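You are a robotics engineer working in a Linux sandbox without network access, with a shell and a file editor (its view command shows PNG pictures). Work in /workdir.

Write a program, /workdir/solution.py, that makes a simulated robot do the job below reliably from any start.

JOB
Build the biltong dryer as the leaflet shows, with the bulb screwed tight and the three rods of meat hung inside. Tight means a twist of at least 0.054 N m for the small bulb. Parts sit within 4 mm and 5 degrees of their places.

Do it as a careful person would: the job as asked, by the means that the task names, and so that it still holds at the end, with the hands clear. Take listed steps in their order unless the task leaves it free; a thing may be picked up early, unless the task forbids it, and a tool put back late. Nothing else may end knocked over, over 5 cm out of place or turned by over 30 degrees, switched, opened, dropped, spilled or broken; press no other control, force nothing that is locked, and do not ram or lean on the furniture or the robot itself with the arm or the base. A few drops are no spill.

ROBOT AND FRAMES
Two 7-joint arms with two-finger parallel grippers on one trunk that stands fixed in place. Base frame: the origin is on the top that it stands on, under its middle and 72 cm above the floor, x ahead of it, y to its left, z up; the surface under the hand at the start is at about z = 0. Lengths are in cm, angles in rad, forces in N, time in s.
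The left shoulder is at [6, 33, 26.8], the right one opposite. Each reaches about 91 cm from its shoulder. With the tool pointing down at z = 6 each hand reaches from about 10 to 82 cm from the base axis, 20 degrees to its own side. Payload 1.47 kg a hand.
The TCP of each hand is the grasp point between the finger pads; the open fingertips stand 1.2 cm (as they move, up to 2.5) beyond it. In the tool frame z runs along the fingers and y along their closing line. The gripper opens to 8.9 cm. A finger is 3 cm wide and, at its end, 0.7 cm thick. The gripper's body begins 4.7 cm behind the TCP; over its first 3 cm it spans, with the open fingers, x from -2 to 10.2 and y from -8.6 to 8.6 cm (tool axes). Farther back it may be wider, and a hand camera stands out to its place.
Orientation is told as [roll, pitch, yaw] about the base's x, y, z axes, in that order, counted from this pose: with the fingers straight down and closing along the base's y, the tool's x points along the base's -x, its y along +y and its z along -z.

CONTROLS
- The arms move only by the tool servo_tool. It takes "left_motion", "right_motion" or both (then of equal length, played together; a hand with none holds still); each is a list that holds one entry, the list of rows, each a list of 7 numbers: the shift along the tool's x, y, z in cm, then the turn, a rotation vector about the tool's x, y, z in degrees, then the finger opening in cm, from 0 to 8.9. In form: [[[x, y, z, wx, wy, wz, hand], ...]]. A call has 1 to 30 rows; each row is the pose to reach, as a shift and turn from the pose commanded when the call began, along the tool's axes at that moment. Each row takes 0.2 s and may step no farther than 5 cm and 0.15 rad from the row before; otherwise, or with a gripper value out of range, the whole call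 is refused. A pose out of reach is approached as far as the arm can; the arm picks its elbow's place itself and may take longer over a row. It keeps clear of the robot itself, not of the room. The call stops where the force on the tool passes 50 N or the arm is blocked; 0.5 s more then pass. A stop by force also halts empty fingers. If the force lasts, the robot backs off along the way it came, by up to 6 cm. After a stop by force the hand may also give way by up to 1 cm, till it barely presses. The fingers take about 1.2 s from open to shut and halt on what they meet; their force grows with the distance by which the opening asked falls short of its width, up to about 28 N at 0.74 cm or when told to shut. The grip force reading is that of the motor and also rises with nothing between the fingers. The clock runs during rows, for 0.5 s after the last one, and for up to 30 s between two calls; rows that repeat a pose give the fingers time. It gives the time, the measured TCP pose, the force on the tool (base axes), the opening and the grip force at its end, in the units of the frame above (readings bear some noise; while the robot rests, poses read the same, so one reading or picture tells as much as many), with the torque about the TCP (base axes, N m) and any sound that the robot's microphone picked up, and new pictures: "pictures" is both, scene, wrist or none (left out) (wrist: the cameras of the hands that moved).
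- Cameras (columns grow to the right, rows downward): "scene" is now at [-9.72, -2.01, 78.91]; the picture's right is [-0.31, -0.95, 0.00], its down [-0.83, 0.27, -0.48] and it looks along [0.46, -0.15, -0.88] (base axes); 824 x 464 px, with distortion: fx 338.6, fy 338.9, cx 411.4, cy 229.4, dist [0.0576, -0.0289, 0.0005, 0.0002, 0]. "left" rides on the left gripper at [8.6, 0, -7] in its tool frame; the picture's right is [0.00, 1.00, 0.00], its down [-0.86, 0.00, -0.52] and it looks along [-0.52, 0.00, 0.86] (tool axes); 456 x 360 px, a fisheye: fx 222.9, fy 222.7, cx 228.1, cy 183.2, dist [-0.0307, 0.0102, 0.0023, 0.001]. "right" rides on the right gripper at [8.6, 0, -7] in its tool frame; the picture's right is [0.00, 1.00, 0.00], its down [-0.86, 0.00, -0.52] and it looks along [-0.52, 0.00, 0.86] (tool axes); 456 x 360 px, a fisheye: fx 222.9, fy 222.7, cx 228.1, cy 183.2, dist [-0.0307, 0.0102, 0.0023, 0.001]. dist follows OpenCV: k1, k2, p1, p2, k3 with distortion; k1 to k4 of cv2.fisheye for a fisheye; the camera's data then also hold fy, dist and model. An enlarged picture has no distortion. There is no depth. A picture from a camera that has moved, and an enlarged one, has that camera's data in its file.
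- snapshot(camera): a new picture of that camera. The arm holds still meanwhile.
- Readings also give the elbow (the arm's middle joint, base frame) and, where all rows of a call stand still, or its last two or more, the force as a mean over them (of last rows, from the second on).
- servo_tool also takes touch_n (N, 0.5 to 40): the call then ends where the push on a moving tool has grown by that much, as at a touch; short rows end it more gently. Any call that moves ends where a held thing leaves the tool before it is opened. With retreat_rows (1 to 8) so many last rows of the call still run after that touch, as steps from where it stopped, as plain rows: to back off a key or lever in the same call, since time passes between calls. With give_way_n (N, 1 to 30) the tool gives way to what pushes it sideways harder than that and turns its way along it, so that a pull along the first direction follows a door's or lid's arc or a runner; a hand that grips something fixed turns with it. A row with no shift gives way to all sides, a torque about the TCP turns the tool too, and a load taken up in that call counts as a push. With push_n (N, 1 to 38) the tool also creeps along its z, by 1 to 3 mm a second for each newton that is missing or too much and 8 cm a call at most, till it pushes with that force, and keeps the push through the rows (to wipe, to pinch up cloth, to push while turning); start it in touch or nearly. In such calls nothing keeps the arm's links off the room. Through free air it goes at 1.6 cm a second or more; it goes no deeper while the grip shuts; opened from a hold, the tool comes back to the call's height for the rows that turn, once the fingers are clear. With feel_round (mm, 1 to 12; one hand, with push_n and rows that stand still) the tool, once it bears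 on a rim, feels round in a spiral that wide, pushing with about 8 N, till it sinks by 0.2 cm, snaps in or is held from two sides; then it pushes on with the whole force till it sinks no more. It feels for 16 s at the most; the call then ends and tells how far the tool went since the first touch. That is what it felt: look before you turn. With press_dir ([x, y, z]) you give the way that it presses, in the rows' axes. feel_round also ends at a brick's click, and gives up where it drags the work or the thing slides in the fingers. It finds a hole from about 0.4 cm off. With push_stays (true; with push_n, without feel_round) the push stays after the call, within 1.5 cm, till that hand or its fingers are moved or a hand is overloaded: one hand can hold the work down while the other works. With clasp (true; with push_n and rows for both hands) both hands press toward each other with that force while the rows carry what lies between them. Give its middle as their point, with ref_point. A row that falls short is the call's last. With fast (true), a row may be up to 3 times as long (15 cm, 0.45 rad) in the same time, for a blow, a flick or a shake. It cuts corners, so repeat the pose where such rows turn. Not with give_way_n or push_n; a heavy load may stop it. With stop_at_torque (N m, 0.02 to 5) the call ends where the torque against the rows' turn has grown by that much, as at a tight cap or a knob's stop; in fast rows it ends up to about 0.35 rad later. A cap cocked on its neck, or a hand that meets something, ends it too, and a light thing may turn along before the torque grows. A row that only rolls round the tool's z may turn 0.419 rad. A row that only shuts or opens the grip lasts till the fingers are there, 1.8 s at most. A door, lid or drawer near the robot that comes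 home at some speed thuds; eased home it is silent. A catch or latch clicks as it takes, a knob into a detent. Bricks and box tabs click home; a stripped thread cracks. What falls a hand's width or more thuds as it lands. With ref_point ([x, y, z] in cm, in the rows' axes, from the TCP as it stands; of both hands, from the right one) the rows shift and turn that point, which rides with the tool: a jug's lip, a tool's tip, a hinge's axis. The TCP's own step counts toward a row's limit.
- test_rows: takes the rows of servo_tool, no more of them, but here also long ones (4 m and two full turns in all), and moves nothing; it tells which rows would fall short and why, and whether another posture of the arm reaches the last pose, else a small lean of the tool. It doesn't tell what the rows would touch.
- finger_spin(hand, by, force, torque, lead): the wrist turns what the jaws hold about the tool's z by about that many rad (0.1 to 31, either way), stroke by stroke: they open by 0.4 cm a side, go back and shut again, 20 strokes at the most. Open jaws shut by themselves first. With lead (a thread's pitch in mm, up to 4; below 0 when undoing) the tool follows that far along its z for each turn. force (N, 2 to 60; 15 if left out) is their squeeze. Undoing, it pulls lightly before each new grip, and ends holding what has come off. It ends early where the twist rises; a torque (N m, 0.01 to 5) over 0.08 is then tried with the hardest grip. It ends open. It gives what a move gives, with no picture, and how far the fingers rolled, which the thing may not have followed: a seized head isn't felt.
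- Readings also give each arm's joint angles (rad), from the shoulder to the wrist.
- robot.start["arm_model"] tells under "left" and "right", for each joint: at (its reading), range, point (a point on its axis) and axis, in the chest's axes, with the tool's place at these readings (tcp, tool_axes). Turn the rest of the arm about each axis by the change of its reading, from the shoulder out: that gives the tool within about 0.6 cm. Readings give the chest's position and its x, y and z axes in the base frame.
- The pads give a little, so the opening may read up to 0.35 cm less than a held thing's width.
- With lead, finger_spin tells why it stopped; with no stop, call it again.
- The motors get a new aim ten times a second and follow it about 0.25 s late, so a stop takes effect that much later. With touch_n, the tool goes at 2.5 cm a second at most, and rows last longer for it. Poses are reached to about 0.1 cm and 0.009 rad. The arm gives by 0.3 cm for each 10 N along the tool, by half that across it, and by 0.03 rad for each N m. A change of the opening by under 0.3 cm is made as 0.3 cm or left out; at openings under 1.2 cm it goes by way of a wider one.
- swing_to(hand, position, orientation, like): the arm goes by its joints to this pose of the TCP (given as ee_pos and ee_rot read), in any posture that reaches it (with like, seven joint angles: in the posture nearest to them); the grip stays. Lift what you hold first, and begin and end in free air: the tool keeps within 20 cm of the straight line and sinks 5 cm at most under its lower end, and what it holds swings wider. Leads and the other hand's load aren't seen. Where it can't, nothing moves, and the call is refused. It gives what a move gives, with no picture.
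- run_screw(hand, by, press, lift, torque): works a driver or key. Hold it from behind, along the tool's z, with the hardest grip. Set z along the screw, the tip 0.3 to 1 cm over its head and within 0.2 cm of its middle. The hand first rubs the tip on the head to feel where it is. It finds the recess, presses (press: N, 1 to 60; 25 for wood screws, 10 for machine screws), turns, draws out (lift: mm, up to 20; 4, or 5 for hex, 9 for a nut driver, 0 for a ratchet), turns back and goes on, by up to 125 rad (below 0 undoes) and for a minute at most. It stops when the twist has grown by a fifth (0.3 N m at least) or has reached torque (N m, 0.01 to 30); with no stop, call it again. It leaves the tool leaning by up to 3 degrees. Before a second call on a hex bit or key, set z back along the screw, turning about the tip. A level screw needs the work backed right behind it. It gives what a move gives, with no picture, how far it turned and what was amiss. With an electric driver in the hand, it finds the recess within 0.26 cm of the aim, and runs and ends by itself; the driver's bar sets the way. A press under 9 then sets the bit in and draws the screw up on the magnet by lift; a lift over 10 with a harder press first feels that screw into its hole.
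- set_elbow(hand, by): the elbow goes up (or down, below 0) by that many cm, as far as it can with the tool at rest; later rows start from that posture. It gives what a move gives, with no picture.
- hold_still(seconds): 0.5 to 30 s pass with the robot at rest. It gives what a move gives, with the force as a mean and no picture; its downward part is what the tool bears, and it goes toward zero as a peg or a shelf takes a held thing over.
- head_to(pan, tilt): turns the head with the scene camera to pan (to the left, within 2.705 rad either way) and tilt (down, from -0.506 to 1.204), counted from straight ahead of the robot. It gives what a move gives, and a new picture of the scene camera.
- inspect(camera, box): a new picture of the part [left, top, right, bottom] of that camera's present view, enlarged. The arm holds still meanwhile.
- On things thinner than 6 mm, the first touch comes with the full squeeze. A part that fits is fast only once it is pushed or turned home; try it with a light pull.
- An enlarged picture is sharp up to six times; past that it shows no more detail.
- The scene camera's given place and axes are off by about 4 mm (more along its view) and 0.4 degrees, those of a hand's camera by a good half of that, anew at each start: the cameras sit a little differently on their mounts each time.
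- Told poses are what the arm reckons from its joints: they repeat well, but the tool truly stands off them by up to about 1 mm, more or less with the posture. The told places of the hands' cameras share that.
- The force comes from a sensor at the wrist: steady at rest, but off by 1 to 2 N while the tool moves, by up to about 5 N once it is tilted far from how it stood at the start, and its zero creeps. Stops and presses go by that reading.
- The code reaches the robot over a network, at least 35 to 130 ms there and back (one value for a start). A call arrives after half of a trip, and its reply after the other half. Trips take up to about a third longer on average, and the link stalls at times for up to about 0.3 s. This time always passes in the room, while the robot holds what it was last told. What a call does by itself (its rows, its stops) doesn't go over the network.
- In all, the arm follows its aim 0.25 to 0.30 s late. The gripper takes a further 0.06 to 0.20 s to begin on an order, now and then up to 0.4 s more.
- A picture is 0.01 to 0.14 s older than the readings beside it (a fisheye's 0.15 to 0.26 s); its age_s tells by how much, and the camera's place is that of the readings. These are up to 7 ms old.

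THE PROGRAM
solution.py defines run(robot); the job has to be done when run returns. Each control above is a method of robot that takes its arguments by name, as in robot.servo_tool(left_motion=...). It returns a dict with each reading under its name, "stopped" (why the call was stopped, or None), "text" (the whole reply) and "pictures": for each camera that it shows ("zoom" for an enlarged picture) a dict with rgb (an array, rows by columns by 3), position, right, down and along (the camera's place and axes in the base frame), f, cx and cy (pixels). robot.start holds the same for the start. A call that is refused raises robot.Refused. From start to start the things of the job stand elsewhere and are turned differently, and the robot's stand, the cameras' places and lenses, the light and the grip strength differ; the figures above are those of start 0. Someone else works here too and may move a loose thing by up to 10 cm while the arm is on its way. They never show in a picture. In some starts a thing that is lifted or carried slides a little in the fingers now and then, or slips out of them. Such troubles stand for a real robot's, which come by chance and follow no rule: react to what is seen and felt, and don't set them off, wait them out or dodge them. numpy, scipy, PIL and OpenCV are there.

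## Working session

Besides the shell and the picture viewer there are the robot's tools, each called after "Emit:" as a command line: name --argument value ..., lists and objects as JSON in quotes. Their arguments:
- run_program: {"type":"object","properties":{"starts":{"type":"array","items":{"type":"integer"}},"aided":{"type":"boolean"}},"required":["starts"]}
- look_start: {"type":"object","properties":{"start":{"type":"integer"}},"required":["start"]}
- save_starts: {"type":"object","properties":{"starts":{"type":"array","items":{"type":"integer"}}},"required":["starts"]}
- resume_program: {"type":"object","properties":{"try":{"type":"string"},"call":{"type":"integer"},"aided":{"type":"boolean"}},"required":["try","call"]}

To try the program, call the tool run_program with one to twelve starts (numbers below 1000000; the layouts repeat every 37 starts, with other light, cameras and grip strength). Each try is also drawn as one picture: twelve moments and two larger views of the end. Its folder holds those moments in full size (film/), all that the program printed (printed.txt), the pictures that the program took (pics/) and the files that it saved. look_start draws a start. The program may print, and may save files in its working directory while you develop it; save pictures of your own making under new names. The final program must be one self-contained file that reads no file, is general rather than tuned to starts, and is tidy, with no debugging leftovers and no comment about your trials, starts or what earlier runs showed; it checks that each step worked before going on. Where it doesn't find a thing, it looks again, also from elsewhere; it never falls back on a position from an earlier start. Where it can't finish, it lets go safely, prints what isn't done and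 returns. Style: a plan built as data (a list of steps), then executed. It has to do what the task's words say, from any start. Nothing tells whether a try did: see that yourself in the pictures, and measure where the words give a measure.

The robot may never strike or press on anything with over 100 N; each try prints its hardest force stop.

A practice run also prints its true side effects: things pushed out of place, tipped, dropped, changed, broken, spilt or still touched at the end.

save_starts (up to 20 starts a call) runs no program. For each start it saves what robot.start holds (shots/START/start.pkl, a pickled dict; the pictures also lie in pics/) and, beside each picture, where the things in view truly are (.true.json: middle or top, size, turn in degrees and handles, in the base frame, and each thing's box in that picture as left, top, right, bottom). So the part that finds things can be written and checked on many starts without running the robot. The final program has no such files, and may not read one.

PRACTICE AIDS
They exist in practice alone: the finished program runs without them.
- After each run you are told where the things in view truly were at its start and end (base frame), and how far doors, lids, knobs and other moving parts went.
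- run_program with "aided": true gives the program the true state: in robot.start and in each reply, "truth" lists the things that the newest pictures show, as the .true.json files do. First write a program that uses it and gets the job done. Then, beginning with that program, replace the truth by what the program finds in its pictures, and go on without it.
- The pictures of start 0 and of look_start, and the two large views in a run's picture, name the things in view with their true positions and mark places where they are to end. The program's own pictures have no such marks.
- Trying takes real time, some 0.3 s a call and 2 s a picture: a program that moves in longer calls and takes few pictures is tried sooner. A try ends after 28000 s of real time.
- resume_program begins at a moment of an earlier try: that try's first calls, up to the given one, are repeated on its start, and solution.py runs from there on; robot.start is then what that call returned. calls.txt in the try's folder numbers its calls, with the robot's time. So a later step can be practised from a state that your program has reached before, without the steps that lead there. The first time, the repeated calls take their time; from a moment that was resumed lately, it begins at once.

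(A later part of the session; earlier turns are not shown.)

Emit:
run_program --starts '[0,1,2,3,5,7,8,10,11,12,18,15]' --aided true

```text
start 0: the program ran to its end; ended at 1194 s after 557 calls; force stops 0; side effects: dry lid was dropped, not set down; dry dish was dropped, not set down; dry fan was dropped, not set down; dry dish was dropped, not set down; picture: runs/033_start0/film.png
truly, at the start (base frame, cm): dryer base middle [31.0, -13.5, 2.2], turned -90.0 degrees; bulb guard middle [14.9, 19.5, 3.3], turned 173.0 degrees; drip dish middle [19.7, 35.7, 1.7], turned -165.0 degrees; end board middle [48.1, 23.0, 8.1], turned 180.0 degrees; window pane middle [39.5, 23.0, 7.4], turned -90.0 degrees; drip dish middle [32.5, 38.8, 1.8], turned 174.0 degrees; end board middle [52.7, 23.0, 8.1], turned 180.0 degrees; window pane middle [43.7, 23.0, 7.4], turned -90.0 degrees; rod of biltong middle [44.6, -51.1, 8.6], turned -88.0 degrees; rod of biltong middle [48.8, -51.0, 8.6], turned -88.0 degrees; rod of biltong middle [53.0, -50.8, 8.6], turned -88.0 degrees; dryer lid middle [23.8, -55.3, 2.3], turned -5.0 degrees; round fan middle [25.5, 16.0, 2.2], turned -90.0 degrees; small bulb middle [34.1, 19.0, 3.3], turned -90.0 degrees; biltong dryer leaflet middle [53.3, -14.1, 13.3], turned -89.0 degrees; panel rack middle [38.5, 23.0, 1.6], turned -90.0 degrees
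truly, at the end (base frame, cm): dryer base middle [31.0, -13.5, 2.2], turned -90.0 degrees; bulb guard middle [31.2, -13.5, 5.7], turned 173.0 degrees; drip dish middle [31.1, -6.7, 2.3], turned 90.0 degrees; end board middle [31.2, -25.0, 8.4], turned 90.0 degrees; window pane middle [39.6, 23.0, 7.4], turned -90.0 degrees; drip dish middle [29.5, 29.8, 2.0], turned 40.0 degrees; end board middle [31.2, -2.0, 8.4], turned -90.0 degrees; window pane middle [43.7, 23.0, 7.4], turned -90.0 degrees; rod of biltong middle [45.1, -51.3, 9.3], turned -86.0 degrees; rod of biltong middle [48.9, -51.0, 8.6], turned -88.0 degrees; rod of biltong middle [53.1, -50.8, 8.6], turned -88.0 degrees; dryer lid middle [31.3, -13.5, 16.6], turned 90.0 degrees; round fan middle [41.2, 2.3, 2.8], turned -31.0 degrees; small bulb middle [34.0, 19.0, 3.3], turned -103.0 degrees; rod stand middle [39.7, -51.3, 7.1], turned -88.0 degrees; panel rack middle [38.5, 23.0, 1.6], turned -90.0 degrees
SLIP guard (23.72 3.31 7.59 y-0.0 t0.2) 133.1
set the guard over the bulb: the guard slipped from the fingers
FOUND guard (20.13 10.46 0.13 y0.0 t8.6) [([19.6, 10.6, 3.6], 9)] shot 25 call 82
RECOVERED 1
SLIP dish (29.92 17.64 14.15 y-109.7 t9.5) 267.7
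set the left dish in its pocket: the dish slipped from the fingers
FOUND dish (29.40 23.73 0.24 y-128.1 t2.4) [([29.5, 23.5, 2.0], 0), ([32.5, 38.8, 1.8], 6)] shot 48 call 152
RECOVERED 2
SLIP dish (36.81 26.24 18.50 y57.4 t4.8) 397.4
set the right dish in its pocket: the dish slipped from the fingers
FOUND dish (29.62 29.85 0.36 y130.2 t2.7) [([31.1, -6.7, 2.3], 0), ([29.4, 29.9, 2.0], 180)] shot 68 call 212
set the right dish in its pocket: the dish was not where it had been
FOUND dish (29.54 29.73 0.41 y129.2 t1.1) [([31.1, -6.7, 2.3], 0), ([29.4, 29.8, 2.0], 180)] shot 77 call 241
set the right dish in its pocket: the dish was not where it had been
FOUND dish (29.59 29.80 0.43 y129.3 t1.4) [([31.1, -6.7, 2.3], 0), ([29.4, 29.8, 2.0], 180)] shot 86 call 269
set the right dish in its pocket: the dish was not where it had been
FOUND dish (29.60 29.75 0.41 y129.4 t1.3) [([31.1, -6.7, 2.3], 0), ([29.5, 29.8, 2.0], 180)] shot 95 call 296
set the right dish in its pocket: the dish was not where it had been
FOUND dish (29.59 29.80 0.46 y129.7 t2.1) [([31.1, -6.7, 2.3], 0), ([29.4, 29.8, 2.0], 180)] shot 104 call 323
set the right dish in its pocket: the dish was not where it had been
GIVE UP 3 too many attempts have failed
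SLIP lid (34.50 -41.81 19.99 y121.8 t0.2) 917.7
put on the lid: the lid slipped from the fingers
FOUND lid (30.75 -49.25 0.69 y101.8 t0.6) [([30.6, -49.2, 2.3], 0)] shot 139 call 427
RECOVERED 11
SLIP fan (30.90 0.46 22.56 y-33.5 t2.0) 1052.7
set the fan in the collar: the fan slipped from the fingers
NOT FOUND fan (30.90 0.46 0.00 y-33.5 t0.0) [([41.2, 2.3, 2.8], 93)] shot 159 call 489
NOT FOUND fan (30.90 0.46 0.00 y-33.5 t0.0) [([41.2, 2.3, 2.8], 93)] shot 181 call 557
GIVE UP 12 the fan is nowhere to be seen

start 1: the program ran to its end; ended at 817 s after 427 calls; force stops 0; side effects: dry guard was dropped, not set down; dry lid was dropped, not set down; dry fan was dropped, not set down; picture: runs/033_start1/film.png
truly, at the start (base frame, cm): dryer base middle [31.0, -13.5, 2.2], turned -90.0 degrees; bulb guard middle [61.7, 23.4, 3.3], turned -132.0 degrees; drip dish middle [26.2, 39.8, 1.7], turned -177.0 degrees; end board middle [48.1, 23.0, 8.1], turned 180.0 degrees; window pane middle [39.5, 23.0, 7.4], turned -90.0 degrees; drip dish middle [27.6, 29.1, 2.0], turned 97.0 degrees; end board middle [52.7, 23.0, 8.1], turned 180.0 degrees; window pane middle [43.7, 23.0, 7.4], turned -90.0 degrees; rod of biltong middle [36.4, -54.1, 8.6], turned -89.0 degrees; rod of biltong middle [40.6, -54.0, 8.6], turned -89.0 degrees; rod of biltong middle [44.8, -53.9, 8.6], turned -89.0 degrees; dryer lid middle [16.5, -60.1, 2.3], turned -23.0 degrees; round fan middle [18.9, 16.8, 1.5], turned 45.0 degrees; small bulb middle [34.1, 19.0, 3.3], turned -90.0 degrees; biltong dryer leaflet middle [55.7, -14.8, 13.3], turned -87.0 degrees; panel rack middle [38.5, 23.0, 1.6], turned -90.0 degrees
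truly, at the end (base frame, cm): dryer base middle [31.0, -13.5, 2.2], turned -90.0 degrees; drip dish middle [31.3, -20.3, 2.3], turned 90.0 degrees; end board middle [31.2, -25.0, 8.4], turned 90.0 degrees; window pane middle [39.5, 23.0, 7.4], turned -90.0 degrees; drip dish middle [31.2, -6.7, 2.3], turned -90.0 degrees; end board middle [31.2, -2.1, 8.4], turned -90.0 degrees; window pane middle [43.7, 23.0, 7.4], turned -90.0 degrees; rod of biltong middle [36.4, -54.0, 8.6], turned -89.0 degrees; rod of biltong middle [40.6, -54.0, 8.6], turned -89.0 degrees; rod of biltong middle [44.8, -53.9, 8.6], turned -89.0 degrees; dryer lid middle [31.2, -13.5, 16.6], turned 90.0 degrees; round fan middle [31.2, -13.5, 18.3], turned 94.0 degrees; small bulb middle [34.1, 19.0, 3.3], turned -86.0 degrees; rod stand middle [31.4, -54.1, 7.1], turned -89.0 degrees; panel rack middle [38.5, 23.0, 1.6], turned -90.0 degrees
SLIP guard (47.70 8.34 19.81 y-18.2 t0.3) 129.9
set the guard over the bulb: the guard slipped from the fingers
NOT FOUND guard (47.70 8.34 0.00 y-18.2 t0.0) [([57.5, 2.0, 2.9], 90)] shot 25 call 79
NOT FOUND guard (47.70 8.34 0.00 y-18.2 t0.0) [([57.5, 2.0, 2.9], 90)] shot 48 call 148
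GIVE UP 1 the guard is nowhere to be seen
SLIP dish (29.30 12.57 14.52 y2.6 t0.1) 297.9
set the left dish in its pocket: the dish slipped from the fingers
FOUND dish (28.24 18.87 1.09 y1.6 t7.8) [([26.2, 39.8, 1.7], 5), ([28.3, 18.9, 2.7], 10)] shot 58 call 182
RECOVERED 2
SLIP dish (26.19 39.57 16.30 y-87.1 t5.4) 433.3
set the right dish in its pocket: the dish slipped from the fingers
RECOVERED 3
SLIP lid (28.96 -43.37 19.99 y102.2 t0.6) 596.2
put on the lid: the lid slipped from the fingers
FOUND lid (23.70 -47.01 7.28 y81.6 t33.7) [([22.9, -46.8, 8.6], 34)] shot 114 call 337
RECOVERED 11
SLIP fan (29.41 -6.42 22.53 y-0.2 t0.3) 731.8
set the fan in the collar: the fan slipped from the fingers
FOUND fan (24.48 6.41 0.30 y-0.0 t1.2) [([24.5, 6.5, 1.5], 0)] shot 134 call 399
RECOVERED 12

start 2: the program ran to its end; ended at 994 s after 448 calls; force stops 0; side effects: dry dish was dropped, not set down; dry fan was dropped, not set down; dry dish was dropped, not set down; dry guard was dropped, not set down; dry lid was dropped, not set down; picture: runs/033_start2/film.png
truly, at the start (base frame, cm): dryer base middle [26.0, -8.5, 2.2], turned -90.0 degrees; bulb guard middle [56.9, 26.6, 3.3], turned 130.0 degrees; drip dish middle [22.3, 25.5, 2.0], turned 164.0 degrees; end board middle [43.1, 28.0, 8.1], turned 180.0 degrees; window pane middle [34.5, 28.0, 7.4], turned -90.0 degrees; drip dish middle [25.6, 48.0, 1.3], turned 72.0 degrees; end board middle [47.7, 28.0, 8.1], turned 180.0 degrees; window pane middle [38.7, 28.0, 7.4], turned -90.0 degrees; rod of biltong middle [37.4, -47.9, 8.6], turned -98.0 degrees; rod of biltong middle [41.6, -48.4, 8.6], turned -98.0 degrees; rod of biltong middle [45.7, -49.0, 8.6], turned -98.0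 degrees; dryer lid middle [24.3, -46.0, 2.3], turned -98.0 degrees; round fan middle [4.4, 21.6, 1.5], turned -60.0 degrees; small bulb middle [29.1, 24.0, 3.3], turned -90.0 degrees; biltong dryer leaflet middle [48.5, -8.5, 13.3], turned -90.0 degrees; panel rack middle [33.5, 28.0, 1.6], turned -90.0 degrees
truly, at the end (base frame, cm): dryer base middle [26.0, -8.8, 2.2], turned -90.0 degrees; bulb guard middle [45.6, 18.4, 5.6], turned -40.0 degrees; drip dish middle [26.2, -15.7, 2.3], turned 90.0 degrees; end board middle [26.2, -20.3, 8.4], turned 90.0 degrees; window pane middle [34.5, 28.0, 7.4], turned -90.0 degrees; drip dish middle [26.3, -1.9, 2.3], turned -90.0 degrees; end board middle [26.2, 2.7, 8.4], turned -90.0 degrees; window pane middle [38.7, 28.0, 7.4], turned -90.0 degrees; rod of biltong middle [37.4, -47.9, 8.6], turned -98.0 degrees; rod of biltong middle [41.6, -48.5, 8.6], turned -98.0 degrees; rod of biltong middle [45.7, -49.0, 8.6], turned -98.0 degrees; dryer lid middle [26.2, -8.8, 16.6], turned -90.0 degrees; round fan middle [8.8, -1.5, 1.5], turned -73.0 degrees; small bulb middle [29.1, 24.0, 3.3], turned -90.0 degrees; rod stand middle [32.5, -47.2, 7.1], turned -98.0 degrees; panel rack middle [33.5, 28.0, 1.6], turned -90.0 degrees
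SLIP guard (35.72 14.18 19.96 y-26.6 t0.1) 124.8
set the guard over the bulb: the guard slipped from the fingers
FOUND guard (45.52 17.65 2.50 y-25.7 t2.7) [([45.7, 18.4, 5.6], 91)] shot 25 call 76
GIVE UP 1 neither hand can take the guard to its place
SLIP dish (26.70 35.71 14.54 y-13.0 t0.1) 197.5
set the left dish in its pocket: the dish slipped from the fingers
FOUND dish (25.93 42.18 0.71 y-15.6 t10.4) [([22.3, 25.5, 2.0], 0), ([26.0, 42.3, 1.9], 10)] shot 35 call 109
set the left dish in its pocket: the dish does not sit in its place
set the left dish in its pocket: the dish was not where it had been
FOUND dish (26.26 -1.76 1.51 y-179.8 t5.6) [([22.3, 25.5, 2.0], 0), ([26.3, -1.8, 2.3], 0)] shot 54 call 166
set the left dish in its pocket: the dish was not where it had been
FOUND dish (26.13 -1.25 1.28 y179.4 t6.7) [([22.3, 25.5, 2.0], 0), ([26.3, -1.8, 2.3], 0)] shot 63 call 192
set the left dish in its pocket: the dish was not where it had been
FOUND dish (26.17 -1.97 1.60 y-179.5 t8.1) [([22.3, 25.5, 2.0], 0), ([26.3, -1.9, 2.3], 0)] shot 72 call 222
set the left dish in its pocket: the dish was not where it had been
GIVE UP 2 too many attempts have failed
SLIP dish (23.67 12.82 14.56 y66.6 t0.2) 593.7
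set the right dish in its pocket: the dish slipped from the fingers
FOUND dish (22.16 18.05 0.78 y74.6 t3.5) [([22.1, 17.8, 2.0], 0), ([26.3, -1.9, 2.3], 0)] shot 85 call 272
RECOVERED 3
SLIP lid (32.92 -26.06 20.06 y-3.6 t0.1) 821.7
put on the lid: the lid slipped from the fingers
FOUND lid (28.43 -36.89 0.79 y-15.1 t0.3) [([28.4, -37.0, 2.3], 0)] shot 127 call 387
RECOVERED 11
SLIP fan (17.26 -3.02 22.34 y33.9 t1.5) 968.7
set the fan in the collar: the fan slipped from the fingers
FOUND fan (8.75 -1.41 0.17 y30.0 t3.1) [([8.8, -1.5, 1.5], 0)] shot 147 call 448
GIVE UP 12 neither hand can take the fan to its place

start 3: the program ran to its end; ended at 828 s after 405 calls; force stops 1, the hardest at 50 N; side effects: dry dish was dropped, not set down; dry lid was dropped, not set down; dry fan was dropped, not set down; picture: runs/033_start3/film.png
truly, at the start (base frame, cm): dryer base middle [31.0, -13.5, 2.2], turned -90.0 degrees; bulb guard middle [11.3, 20.9, 3.3], turned -50.0 degrees; drip dish middle [23.9, 37.5, 1.9], turned 76.0 degrees; end board middle [48.1, 23.0, 8.1], turned 180.0 degrees; window pane middle [39.5, 23.0, 7.4], turned -90.0 degrees; drip dish middle [27.3, 25.0, 2.0], turned -90.0 degrees; end board middle [52.7, 23.0, 8.1], turned 180.0 degrees; window pane middle [43.7, 23.0, 7.4], turned -90.0 degrees; rod of biltong middle [42.3, -54.1, 8.6], turned -81.0 degrees; rod of biltong middle [46.5, -53.5, 8.6], turned -81.0 degrees; rod of biltong middle [50.6, -52.8, 8.6], turned -81.0 degrees; dryer lid middle [29.3, -56.2, 2.3], turned -81.0 degrees; round fan middle [25.5, 16.0, 2.2], turned -90.0 degrees; small bulb middle [34.1, 19.0, 3.3], turned -90.0 degrees; biltong dryer leaflet middle [54.0, -15.0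, 13.3], turned -87.0 degrees; panel rack middle [38.5, 23.0, 1.6], turned -90.0 degrees
truly, at the end (base frame, cm): dryer base middle [31.0, -13.5, 2.2], turned -90.0 degrees; bulb guard middle [22.0, 2.3, 2.6], turned -77.0 degrees; drip dish middle [31.2, -20.4, 2.3], turned 90.0 degrees; end board middle [31.2, -25.0, 8.4], turned 90.0 degrees; window pane middle [39.6, 23.1, 7.4], turned -90.0 degrees; drip dish middle [31.3, -6.8, 2.3], turned 90.0 degrees; end board middle [31.2, -2.0, 8.4], turned -90.0 degrees; window pane middle [43.7, 23.0, 7.4], turned -90.0 degrees; rod of biltong middle [42.2, -54.2, 8.6], turned -81.0 degrees; rod of biltong middle [46.5, -53.5, 8.6], turned -81.0 degrees; rod of biltong middle [50.6, -52.8, 8.6], turned -81.0 degrees; dryer lid middle [31.2, -13.5, 16.6], turned -90.0 degrees; round fan middle [31.3, -13.6, 18.3], turned -166.0 degrees; small bulb middle [34.1, 19.1, 3.3], turned -93.0 degrees; rod stand middle [37.4, -54.9, 7.1], turned -81.0 degrees; panel rack middle [38.5, 23.0, 1.6], turned -90.0 degrees
SLIP guard (25.09 -4.53 9.32 y0.1 t0.2) 124.5
set the guard over the bulb: the guard slipped from the fingers
FOUND guard (24.29 0.79 2.40 y-1.8 t87.1) [([27.6, 4.0, 2.6], 90)] shot 25 call 79
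GIVE UP 1 neither hand can take the guard to its place
SLIP dish (28.33 10.19 14.51 y0.1 t0.2) 202.3
set the left dish in its pocket: the dish slipped from the fingers
FOUND dish (32.97 15.54 1.90 y-36.6 t11.3) [([23.9, 37.5, 1.9], 10), ([33.0, 15.4, 4.4], 35)] shot 35 call 114
RECOVERED 2
SLIP dish (28.73 20.76 18.37 y-102.6 t17.5) 337.3
set the right dish in its pocket: the dish slipped from the fingers
FOUND dish (29.24 22.36 1.05 y-93.6 t4.1) [([29.2, 22.5, 2.0], 0), ([31.3, -6.8, 2.3], 0)] shot 55 call 172
RECOVERED 3
SLIP lid (36.56 -43.92 20.04 y61.0 t0.2) 558.2
put on the lid: the lid slipped from the fingers
FOUND lid (31.01 -49.14 0.71 y5.0 t0.2) [([31.0, -49.2, 2.3], 0)] shot 100 call 289
RECOVERED 11
SLIP fan (31.23 -5.86 22.85 y-22.5 t0.3) 686.5
set the fan in the collar: the fan slipped from the fingers
FOUND fan (35.60 3.16 0.25 y-30.0 t2.6) [([35.6, 3.1, 1.5], 0)] shot 120 call 351
set the fan in the collar: the fan was not where it had been
FOUND fan (35.58 3.19 0.24 y-30.0 t2.0) [([35.6, 3.1, 1.5], 0)] shot 128 call 376
RECOVERED 12

start 5: the program ran to its end; ended at 1004 s after 553 calls; force stops 0; side effects: none; picture: runs/033_start5/film.png
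truly, at the start (base frame, cm): dryer base middle [31.0, -8.5, 2.2], turned -90.0 degrees; bulb guard middle [33.3, 17.0, 4.0], turned -90.0 degrees; drip dish middle [24.6, 43.0, 1.9], turned -56.0 degrees; end board middle [48.1, 28.0, 8.1], turned 180.0 degrees; window pane middle [39.5, 28.0, 7.4], turned -90.0 degrees; drip dish middle [17.0, 22.7, 1.3], turned -11.0 degrees; end board middle [52.7, 28.0, 8.1], turned 180.0 degrees; window pane middle [43.7, 28.0, 7.4], turned -90.0 degrees; rod of biltong middle [45.9, -50.5, 8.6], turned -104.0 degrees; rod of biltong middle [49.9, -51.6, 8.6], turned -104.0 degrees; rod of biltong middle [54.0, -52.6, 8.6], turned -104.0 degrees; dryer lid middle [34.2, -51.1, 2.3], turned -99.0 degrees; round fan middle [34.7, 36.1, 2.2], turned -88.0 degrees; small bulb middle [34.1, 24.0, 3.3], turned -90.0 degrees; biltong dryer leaflet middle [53.5, -8.5, 13.3], turned -90.0 degrees; panel rack middle [38.5, 28.0, 1.6], turned -90.0 degrees
truly, at the end (base frame, cm): dryer base middle [31.1, -8.5, 2.2], turned -90.0 degrees; bulb guard middle [31.2, -8.5, 5.7], turned -122.0 degrees; drip dish middle [31.2, -1.8, 2.3], turned 90.0 degrees; end board middle [31.2, -20.0, 8.4], turned 90.0 degrees; window pane middle [39.5, 28.0, 7.4], turned -90.0 degrees; drip dish middle [31.3, -15.2, 2.3], turned -90.0 degrees; end board middle [31.1, 3.0, 8.4], turned -90.0 degrees; window pane middle [43.7, 28.0, 7.4], turned -90.0 degrees; rod of biltong middle [46.9, -50.3, 10.0], turned -107.0 degrees; rod of biltong middle [49.9, -51.6, 8.6], turned -104.0 degrees; rod of biltong middle [54.0, -52.6, 8.6], turned -104.0 degrees; dryer lid middle [31.2, -8.6, 16.6], turned -90.0 degrees; round fan middle [16.4, 30.3, 1.5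], turned 35.0 degrees; small bulb middle [34.1, 24.1, 3.3], turned -89.0 degrees; rod stand middle [41.0, -49.3, 7.1], turned -104.0 degrees; panel rack middle [38.5, 28.0, 1.6], turned -90.0 degrees
set the guard over the bulb: the guard was not where it had been
FOUND guard (26.67 20.99 0.47 y-0.0 t0.5) [([26.8, 21.0, 4.0], 0)] shot 24 call 72
SLIP guard (31.63 9.34 7.66 y-13.0 t0.1) 178.9
set the guard over the bulb: the guard slipped from the fingers
FOUND guard (29.05 16.92 0.48 y-15.0 t0.4) [([29.1, 16.9, 4.0], 0)] shot 34 call 106
RECOVERED 1
SLIP dish (24.05 25.61 10.32 y15.2 t3.0) 298.2
set the left dish in its pocket: the dish slipped from the fingers
FOUND dish (26.26 28.46 0.52 y14.2 t0.2) [([26.2, 28.3, 2.0], 0), ([16.2, 22.4, 1.3], 0)] shot 57 call 171
RECOVERED 2
SLIP dish (25.79 7.08 14.07 y45.8 t7.6) 426.9
set the right dish in its pocket: the dish slipped from the fingers
FOUND dish (26.02 14.62 0.47 y51.3 t2.8) [([31.2, -1.8, 2.3], 0), ([26.0, 14.4, 2.0], 0)] shot 77 call 229
RECOVERED 3
SLIP lid (39.66 -25.72 20.71 y-3.6 t0.1) 686.3
put on the lid: the lid slipped from the fingers
FOUND lid (37.80 -39.13 0.76 y8.2 t0.5) [([37.7, -39.2, 2.3], 0)] shot 140 call 383
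RECOVERED 11
set the fan in the collar: the fan was not where it had been
FOUND fan (34.49 35.76 0.51 y-0.0 t4.0) [([34.7, 36.1, 2.2], 0)] shot 159 call 450
SLIP fan (40.48 20.28 22.75 y-49.2 t6.5) 868.4
set the fan in the collar: the fan slipped from the fingers
NOT FOUND fan (40.48 20.28 0.00 y-49.2 t0.0) [([16.4, 30.3, 1.5], 180)] shot 169 call 482
NOT FOUND fan (40.48 20.28 0.00 y-49.2 t0.0) [([16.4, 30.3, 1.5], 180)] shot 192 call 553
GIVE UP 12 the fan is nowhere to be seen

start 7: the program ran to its end; ended at 1162 s after 544 calls; force stops 0; side effects: dry fan was dropped, not set down; dry lid was dropped, not set down; dry dish was dropped, not set down; picture: runs/033_start7/film.png
truly, at the start (base frame, cm): dryer base middle [26.0, -13.5, 2.2], turned -90.0 degrees; bulb guard middle [22.1, 15.4, 4.0], turned -73.0 degrees; drip dish middle [22.0, 39.6, 1.7], turned 104.0 degrees; end board middle [43.1, 23.0, 8.1], turned 180.0 degrees; window pane middle [34.5, 23.0, 7.4], turned -90.0 degrees; drip dish middle [22.3, 25.0, 2.0], turned -90.0 degrees; end board middle [47.7, 23.0, 8.1], turned 180.0 degrees; window pane middle [38.7, 23.0, 7.4], turned -90.0 degrees; rod of biltong middle [47.5, -52.3, 8.6], turned -96.0 degrees; rod of biltong middle [51.7, -52.8, 8.6], turned -96.0 degrees; rod of biltong middle [55.9, -53.2, 8.6], turned -96.0 degrees; dryer lid middle [26.2, -54.7, 2.3], turned -25.0 degrees; round fan middle [5.7, 14.7, 1.5], turned -95.0 degrees; small bulb middle [29.1, 19.0, 3.3], turned -90.0 degrees; biltong dryer leaflet middle [47.8, -13.7, 13.3], turned -91.0 degrees; panel rack middle [33.5, 23.0, 1.6], turned -90.0 degrees
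truly, at the end (base frame, cm): dryer base middle [26.0, -13.5, 2.2], turned -90.0 degrees; bulb guard middle [26.2, -13.5, 5.7], turned -89.0 degrees; drip dish middle [22.8, 26.4, 2.0], turned 100.0 degrees; end board middle [26.2, -25.0, 8.4], turned 90.0 degrees; window pane middle [34.5, 23.0, 7.4], turned -90.0 degrees; drip dish middle [26.1, -6.7, 2.3], turned 90.0 degrees; end board middle [26.2, -2.0, 8.4], turned -90.0 degrees; window pane middle [38.7, 23.0, 7.4], turned -90.0 degrees; rod of biltong middle [47.5, -52.3, 8.6], turned -96.0 degrees; rod of biltong middle [51.7, -52.8, 8.6], turned -96.0 degrees; rod of biltong middle [55.9, -53.2, 8.6], turned -96.0 degrees; dryer lid middle [26.2, -13.5, 16.6], turned 90.0 degrees; round fan middle [26.1, -13.5, 18.3], turned -88.0 degrees; small bulb middle [29.1, 19.0, 3.3], turned -90.0 degrees; panel rack middle [33.5, 23.0, 1.6], turned -90.0 degrees; rod stand middle [42.6, -51.8, 7.1], turned -96.0 degrees
SLIP guard (25.93 3.33 7.64 y-6.4 t0.2) 129.0
set the guard over the bulb: the guard slipped from the fingers
FOUND guard (23.56 12.07 0.55 y0.0 t0.7) [([23.5, 12.1, 4.0], 0)] shot 25 call 81
RECOVERED 1
SLIP dish (18.39 17.49 6.82 y0.3 t0.2) 242.4
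set the left dish in its pocket: the dish slipped from the fingers
FOUND dish (20.33 19.85 0.64 y0.1 t1.5) [([22.0, 39.6, 1.7], 6), ([20.3, 19.8, 2.0], 0)] shot 48 call 144
RECOVERED 2
SLIP dish (32.11 24.83 18.59 y8.1 t3.7) 369.8
set the right dish in its pocket: the dish slipped from the fingers
FOUND dish (22.86 26.42 0.42 y9.9 t2.3) [([22.8, 26.4, 2.0], 180), ([26.1, -6.7, 2.3], 0)] shot 68 call 203
set the right dish in its pocket: the dish was not where it had been
FOUND dish (22.84 26.46 0.37 y10.1 t2.2) [([22.8, 26.4, 2.0], 180), ([26.1, -6.7, 2.3], 0)] shot 77 call 232
set the right dish in its pocket: the dish was not where it had been
FOUND dish (22.81 26.50 0.37 y9.8 t2.8) [([22.8, 26.4, 2.0], 180), ([26.1, -6.7, 2.3], 0)] shot 86 call 259
set the right dish in its pocket: the dish was not where it had been
FOUND dish (22.82 26.50 0.42 y9.8 t1.8) [([22.8, 26.5, 2.0], 180), ([26.1, -6.7, 2.3], 0)] shot 95 call 285
set the right dish in its pocket: the dish was not where it had been
FOUND dish (22.83 26.45 0.43 y9.6 t0.5) [([22.8, 26.4, 2.0], 180), ([26.1, -6.7, 2.3], 0)] shot 104 call 312
set the right dish in its pocket: the dish was not where it had been
GIVE UP 3 too many attempts have failed
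SLIP lid (28.03 -33.57 20.01 y122.8 t0.2) 883.3
put on the lid: the lid slipped from the fingers
FOUND lid (29.37 -38.22 0.51 y101.4 t2.9) [([29.3, -38.1, 2.1], 2)] shot 139 call 417
RECOVERED 11
SLIP fan (10.70 2.05 22.45 y6.1 t0.2) 1005.5
set the fan in the collar: the fan slipped from the fingers
FOUND fan (14.89 14.28 0.27 y-0.0 t1.5) [([14.9, 14.3, 1.5], 0)] shot 159 call 478
SLIP fan (14.81 14.32 15.36 y-0.0 t0.1) 1066.9
set the fan in the collar: the fan slipped from the fingers
set the fan in the collar: the fan was not where it had been
FOUND fan (10.01 13.50 0.12 y-0.0 t3.9) [([9.9, 13.6, 1.5], 0)] shot 171 call 515
RECOVERED 12

start 8: the program ran to its end; ended at 1148 s after 519 calls; force stops 0; side effects: dry guard on the floor; picture: runs/033_start8/film.png
truly, at the start (base frame, cm): dryer base middle [31.0, -13.5, 2.2], turned -90.0 degrees; bulb guard middle [33.2, 14.0, 4.0], turned -93.0 degrees; drip dish middle [20.1, 37.5, 1.7], turned 54.0 degrees; end board middle [48.4, 24.4, 8.1], turned 177.0 degrees; window pane middle [39.8, 24.7, 7.4], turned -93.0 degrees; drip dish middle [31.4, 34.8, 2.0], turned 29.0 degrees; end board middle [53.0, 24.2, 8.1], turned 177.0 degrees; window pane middle [44.0, 24.6, 7.4], turned -93.0 degrees; rod of biltong middle [42.9, -53.4, 8.6], turned -99.0 degrees; rod of biltong middle [47.1, -54.1, 8.6], turned -99.0 degrees; rod of biltong middle [51.2, -54.7, 8.6], turned -99.0 degrees; dryer lid middle [29.9, -51.3, 2.3], turned -99.0 degrees; round fan middle [25.5, 18.4, 2.2], turned -93.0 degrees; small bulb middle [34.3, 21.0, 3.3], turned -93.0 degrees; biltong dryer leaflet middle [52.9, -13.0, 13.3], turned -88.0 degrees; panel rack middle [38.8, 24.8, 1.6], turned -93.0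 degrees
truly, at the end (base frame, cm): dryer base middle [31.0, -13.5, 2.2], turned -90.0 degrees; bulb guard middle [-14.3, -64.7, -69.4], turned -15.0 degrees; drip dish middle [31.2, -6.7, 2.3], turned 90.0 degrees; end board middle [31.1, -24.9, 8.4], turned 90.0 degrees; window pane middle [40.0, 24.7, 7.4], turned -93.0 degrees; drip dish middle [27.3, 28.0, 2.0], turned 129.0 degrees; end board middle [31.2, -2.0, 8.4], turned -90.0 degrees; window pane middle [44.0, 24.6, 7.4], turned -93.0 degrees; rod of biltong middle [43.0, -53.4, 8.6], turned -99.0 degrees; rod of biltong middle [47.1, -54.1, 8.6], turned -99.0 degrees; rod of biltong middle [51.3, -54.8, 8.6], turned -99.0 degrees; dryer lid middle [31.2, -13.2, 16.6], turned -90.0 degrees; round fan middle [21.4, 1.6, 2.5], turned 69.0 degrees; small bulb middle [34.4, 20.5, 3.6], turned -86.0 degrees; rod stand middle [38.1, -52.6, 7.1], turned -100.0 degrees; panel rack middle [38.8, 24.8, 1.6], turned -93.0 degrees
SLIP guard (29.93 7.06 7.79 y-13.6 t0.6) 133.4
set the guard over the bulb: the guard slipped from the fingers
FOUND guard (26.92 3.02 2.68 y-7.5 t90.9) [([28.2, 5.9, 2.6], 90)] shot 25 call 81
GIVE UP 1 neither hand can take the guard to its place
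SLIP dish (31.72 14.00 14.21 y-10.7 t2.3) 216.2
set the left dish in its pocket: the dish slipped from the fingers
FOUND dish (29.32 23.86 0.98 y-75.3 t3.2) [([29.4, 23.8, 2.0], 0), ([31.4, 34.8, 2.0], 0)] shot 35 call 115
RECOVERED 2
SLIP dish (36.84 18.71 18.57 y-32.7 t0.2) 357.4
set the right dish in its pocket: the dish slipped from the fingers
FOUND dish (27.05 28.07 0.49 y39.3 t2.6) [([31.2, -6.7, 2.3], 0), ([27.1, 28.0, 2.0], 180)] shot 55 call 175
set the right dish in its pocket: the dish was not where it had been
FOUND dish (27.16 28.02 0.66 y38.9 t1.5) [([31.2, -6.7, 2.3], 0), ([27.3, 28.0, 2.0], 180)] shot 64 call 204
set the right dish in its pocket: the dish was not where it had been
FOUND dish (27.27 27.96 0.63 y38.9 t0.9) [([31.2, -6.7, 2.3], 0), ([27.3, 28.0, 2.0], 180)] shot 73 call 231
set the right dish in its pocket: the dish was not where it had been
FOUND dish (27.24 28.01 0.51 y38.9 t0.7) [([31.2, -6.7, 2.3], 0), ([27.3, 28.0, 2.0], 180)] shot 82 call 258
set the right dish in its pocket: the dish was not where it had been
FOUND dish (27.19 28.07 0.63 y38.7 t2.3) [([31.2, -6.7, 2.3], 0), ([27.3, 28.0, 2.0], 180)] shot 91 call 286
set the right dish in its pocket: the dish was not where it had been
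GIVE UP 3 too many attempts have failed
SLIP lid (36.87 -31.08 20.11 y-4.1 t0.4) 887.4
put on the lid: the lid slipped from the fingers
FOUND lid (35.43 -40.67 0.75 y-3.9 t0.2) [([35.5, -40.7, 2.3], 0)] shot 126 call 392
RECOVERED 11
SLIP fan (31.40 0.17 22.60 y-36.0 t1.9) 1011.7
set the fan in the collar: the fan slipped from the fingers
NOT FOUND fan (31.40 0.17 0.00 y-36.0 t0.0) [([21.4, 1.6, 2.5], 59)] shot 146 call 454
NOT FOUND fan (31.40 0.17 0.00 y-36.0 t0.0) [([21.4, 1.6, 2.5], 59)] shot 168 call 519
GIVE UP 12 the fan is nowhere to be seen

start 10: the program ran to its end; ended at 955 s after 470 calls; force stops 0; side effects: none; picture: runs/033_start10/film.png
truly, at the start (base frame, cm): dryer base middle [31.1, -13.5, 2.2], turned -90.0 degrees; bulb guard middle [38.0, 5.7, 3.3], turned -14.0 degrees; drip dish middle [17.6, 39.7, 1.3], turned -130.0 degrees; end board middle [48.1, 23.0, 8.1], turned 180.0 degrees; window pane middle [39.5, 23.0, 7.4], turned -90.0 degrees; drip dish middle [27.3, 25.0, 2.0], turned -90.0 degrees; end board middle [52.7, 23.0, 8.1], turned -180.0 degrees; window pane middle [43.7, 23.0, 7.4], turned -90.0 degrees; rod of biltong middle [44.7, -54.2, 8.6], turned -95.0 degrees; rod of biltong middle [48.8, -54.5, 8.6], turned -95.0 degrees; rod of biltong middle [53.0, -54.9, 8.6], turned -95.0 degrees; dryer lid middle [23.8, -52.9, 2.3], turned 160.0 degrees; round fan middle [25.5, 16.0, 2.2], turned -90.0 degrees; small bulb middle [34.1, 19.0, 3.3], turned -90.0 degrees; panel rack middle [38.5, 23.0, 1.6], turned -90.0 degrees; biltong dryer leaflet middle [53.5, -13.5, 13.3], turned -90.0 degrees
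truly, at the end (base frame, cm): dryer base middle [31.0, -13.5, 2.2], turned -90.0 degrees; bulb guard middle [31.2, -13.5, 5.7], turned -25.0 degrees; drip dish middle [31.2, -20.4, 2.3], turned -90.0 degrees; end board middle [31.2, -25.0, 8.4], turned 90.0 degrees; window pane middle [39.5, 23.1, 7.4], turned -90.0 degrees; drip dish middle [31.3, -6.8, 2.3], turned 90.0 degrees; end board middle [31.2, -2.0, 8.4], turned -90.0 degrees; window pane middle [43.7, 23.0, 7.4], turned -90.0 degrees; rod of biltong middle [44.7, -54.1, 8.6], turned -95.0 degrees; rod of biltong middle [48.8, -54.5, 8.6], turned -95.0 degrees; rod of biltong middle [53.0, -54.9, 8.6], turned -95.0 degrees; dryer lid middle [31.2, -13.5, 16.6], turned -90.0 degrees; round fan middle [31.2, -13.5, 18.3], turned -78.0 degrees; small bulb middle [34.2, 19.0, 3.3], turned -82.0 degrees; rod stand middle [39.7, -53.7, 7.1], turned -95.0 degrees; panel rack middle [38.5, 23.0, 1.6], turned -90.0 degrees
set the guard over the bulb: the guard was not where it had been
FOUND guard (32.76 3.81 -0.20 y-0.0 t0.7) [([32.6, 3.9, 3.3], 0)] shot 24 call 75
SLIP guard (32.12 -10.02 10.24 y-11.8 t0.1) 195.0
set the guard over the bulb: the guard slipped from the fingers
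FOUND guard (32.68 -2.78 2.19 y-10.9 t1.0) [([32.5, -2.7, 5.7], 0)] shot 34 call 108
RECOVERED 1
SLIP dish (29.11 7.33 8.70 y0.0 t0.3) 307.7
set the left dish in its pocket: the dish slipped from the fingers
FOUND dish (28.29 10.13 0.72 y3.7 t2.3) [([17.6, 39.7, 1.3], 0), ([28.2, 10.2, 2.0], 0)] shot 57 call 170
RECOVERED 2
SLIP dish (31.54 27.16 20.35 y-100.6 t19.5) 443.5
set the right dish in its pocket: the dish slipped from the fingers
FOUND dish (34.17 27.44 0.58 y-87.7 t5.3) [([33.8, 27.4, 2.0], 0), ([31.3, -6.8, 2.3], 0)] shot 77 call 230
RECOVERED 3
SLIP end board (31.22 -25.08 8.34 y-90.2 t0.3) 568.5
stand the right end board in its slot: the end board slipped from the fingers
FOUND end board (31.56 -26.38 -0.00 y-90.9 t8.6) [([31.2, -25.0, 8.4], 0), ([52.7, 23.0, 8.1], 0)] shot 98 call 290
SLIP lid (34.86 -37.15 20.78 y121.3 t0.3) 736.6
put on the lid: the lid slipped from the fingers
FOUND lid (34.22 -43.17 7.47 y107.7 t32.2) [([33.3, -43.2, 8.8], 32)] shot 129 call 379
RECOVERED 11
SLIP fan (31.26 -2.97 22.79 y-20.1 t0.2) 868.6
set the fan in the collar: the fan slipped from the fingers
FOUND fan (18.65 14.95 0.41 y-15.0 t7.4) [([18.3, 15.9, 1.5], 0)] shot 149 call 443
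RECOVERED 12

start 11: the program ran to its end; ended at 1181 s after 544 calls; force stops 0; side effects: none; picture: runs/033_start11/film.png
truly, at the start (base frame, cm): dryer base middle [31.0, -13.5, 2.2], turned -90.0 degrees; bulb guard middle [32.6, 4.6, 3.3], turned 174.0 degrees; drip dish middle [24.3, 34.7, 2.0], turned -54.0 degrees; end board middle [48.1, 23.0, 8.1], turned 180.0 degrees; window pane middle [39.5, 23.0, 7.4], turned -90.0 degrees; drip dish middle [26.8, 20.3, 2.0], turned -172.0 degrees; end board middle [52.7, 23.0, 8.1], turned 180.0 degrees; window pane middle [43.7, 23.0, 7.4], turned -90.0 degrees; rod of biltong middle [43.5, -50.0, 8.6], turned -90.0 degrees; rod of biltong middle [47.7, -50.0, 8.6], turned -90.0 degrees; rod of biltong middle [51.9, -50.0, 8.6], turned -90.0 degrees; dryer lid middle [26.3, -56.5, 2.3], turned 133.0 degrees; round fan middle [6.9, 22.4, 1.5], turned 86.0 degrees; small bulb middle [34.1, 19.0, 3.3], turned -90.0 degrees; biltong dryer leaflet middle [53.5, -13.5, 13.3], turned -90.0 degrees; panel rack middle [38.5, 23.0, 1.6], turned -90.0 degrees
truly, at the end (base frame, cm): dryer base middle [31.0, -13.5, 2.2], turned -90.0 degrees; bulb guard middle [31.2, -13.6, 5.7], turned 149.0 degrees; drip dish middle [31.3, -6.7, 2.3], turned -90.0 degrees; end board middle [31.2, -25.1, 8.4], turned 90.0 degrees; window pane middle [39.5, 23.0, 7.4], turned -90.0 degrees; drip dish middle [27.3, 10.8, 2.0], turned -59.0 degrees; end board middle [31.2, -2.0, 8.4], turned -90.0 degrees; window pane middle [43.7, 23.0, 7.4], turned -90.0 degrees; rod of biltong middle [43.6, -50.0, 8.6], turned -90.0 degrees; rod of biltong middle [47.7, -50.0, 8.6], turned -90.0 degrees; rod of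 biltong middle [51.9, -50.0, 8.6], turned -90.0 degrees; dryer lid middle [31.2, -13.5, 16.6], turned -90.0 degrees; round fan middle [31.2, -13.6, 18.3], turned 142.0 degrees; small bulb middle [34.1, 19.0, 3.3], turned -90.0 degrees; rod stand middle [38.5, -50.0, 7.1], turned -90.0 degrees; panel rack middle [38.5, 23.0, 1.6], turned -90.0 degrees
SLIP guard (29.43 -3.19 9.04 y-10.6 t0.1) 125.5
set the guard over the bulb: the guard slipped from the fingers
FOUND guard (28.95 -0.56 3.08 y-14.8 t96.4) [([28.8, 3.6, 2.6], 90)] shot 25 call 83
RECOVERED 1
SLIP dish (28.51 23.12 10.90 y-64.4 t19.6) 250.8
set the left dish in its pocket: the dish slipped from the fingers
FOUND dish (28.89 29.30 0.50 y-31.9 t1.9) [([28.8, 29.1, 2.0], 0), ([26.8, 20.3, 2.0], 0)] shot 48 call 148
RECOVERED 2
SLIP dish (34.39 -0.71 12.75 y-137.8 t0.3) 371.5
set the right dish in its pocket: the dish slipped from the fingers
FOUND dish (27.36 10.78 0.29 y-148.7 t1.0) [([31.3, -6.7, 2.3], 0), ([27.3, 10.7, 2.0], 180)] shot 68 call 207
set the right dish in its pocket: the dish was not where it had been
FOUND dish (27.34 10.72 0.29 y-148.8 t0.9) [([31.3, -6.7, 2.3], 0), ([27.3, 10.7, 2.0], 180)] shot 77 call 236
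set the right dish in its pocket: the dish was not where it had been
FOUND dish (27.32 10.82 0.18 y-148.5 t1.7) [([31.3, -6.7, 2.3], 0), ([27.3, 10.8, 2.0], 180)] shot 86 call 265
set the right dish in its pocket: the dish was not where it had been
FOUND dish (27.29 10.77 0.24 y-149.0 t0.9) [([31.3, -6.7, 2.3], 0), ([27.2, 10.8, 2.0], 180)] shot 95 call 293
set the right dish in its pocket: the dish was not where it had been
FOUND dish (27.38 10.78 0.31 y-149.0 t1.1) [([31.3, -6.7, 2.3], 0), ([27.3, 10.8, 2.0], 180)] shot 104 call 320
set the right dish in its pocket: the dish was not where it had been
GIVE UP 3 too many attempts have failed
SLIP lid (34.49 -32.59 20.08 y107.8 t0.2) 888.9
put on the lid: the lid slipped from the fingers
FOUND lid (32.05 -38.20 7.27 y94.4 t33.6) [([31.2, -38.2, 8.6], 33)] shot 139 call 423
RECOVERED 11
SLIP fan (17.26 -0.63 22.30 y17.3 t1.1) 1026.2
set the fan in the collar: the fan slipped from the fingers
FOUND fan (8.96 -0.50 0.06 y15.0 t5.5) [([8.7, -0.4, 1.5], 0)] shot 159 call 485
set the fan in the collar: the fan was not where it had been
FOUND fan (8.65 -0.39 -0.06 y15.0 t1.6) [([8.7, -0.3, 1.5], 0)] shot 169 call 516
RECOVERED 12

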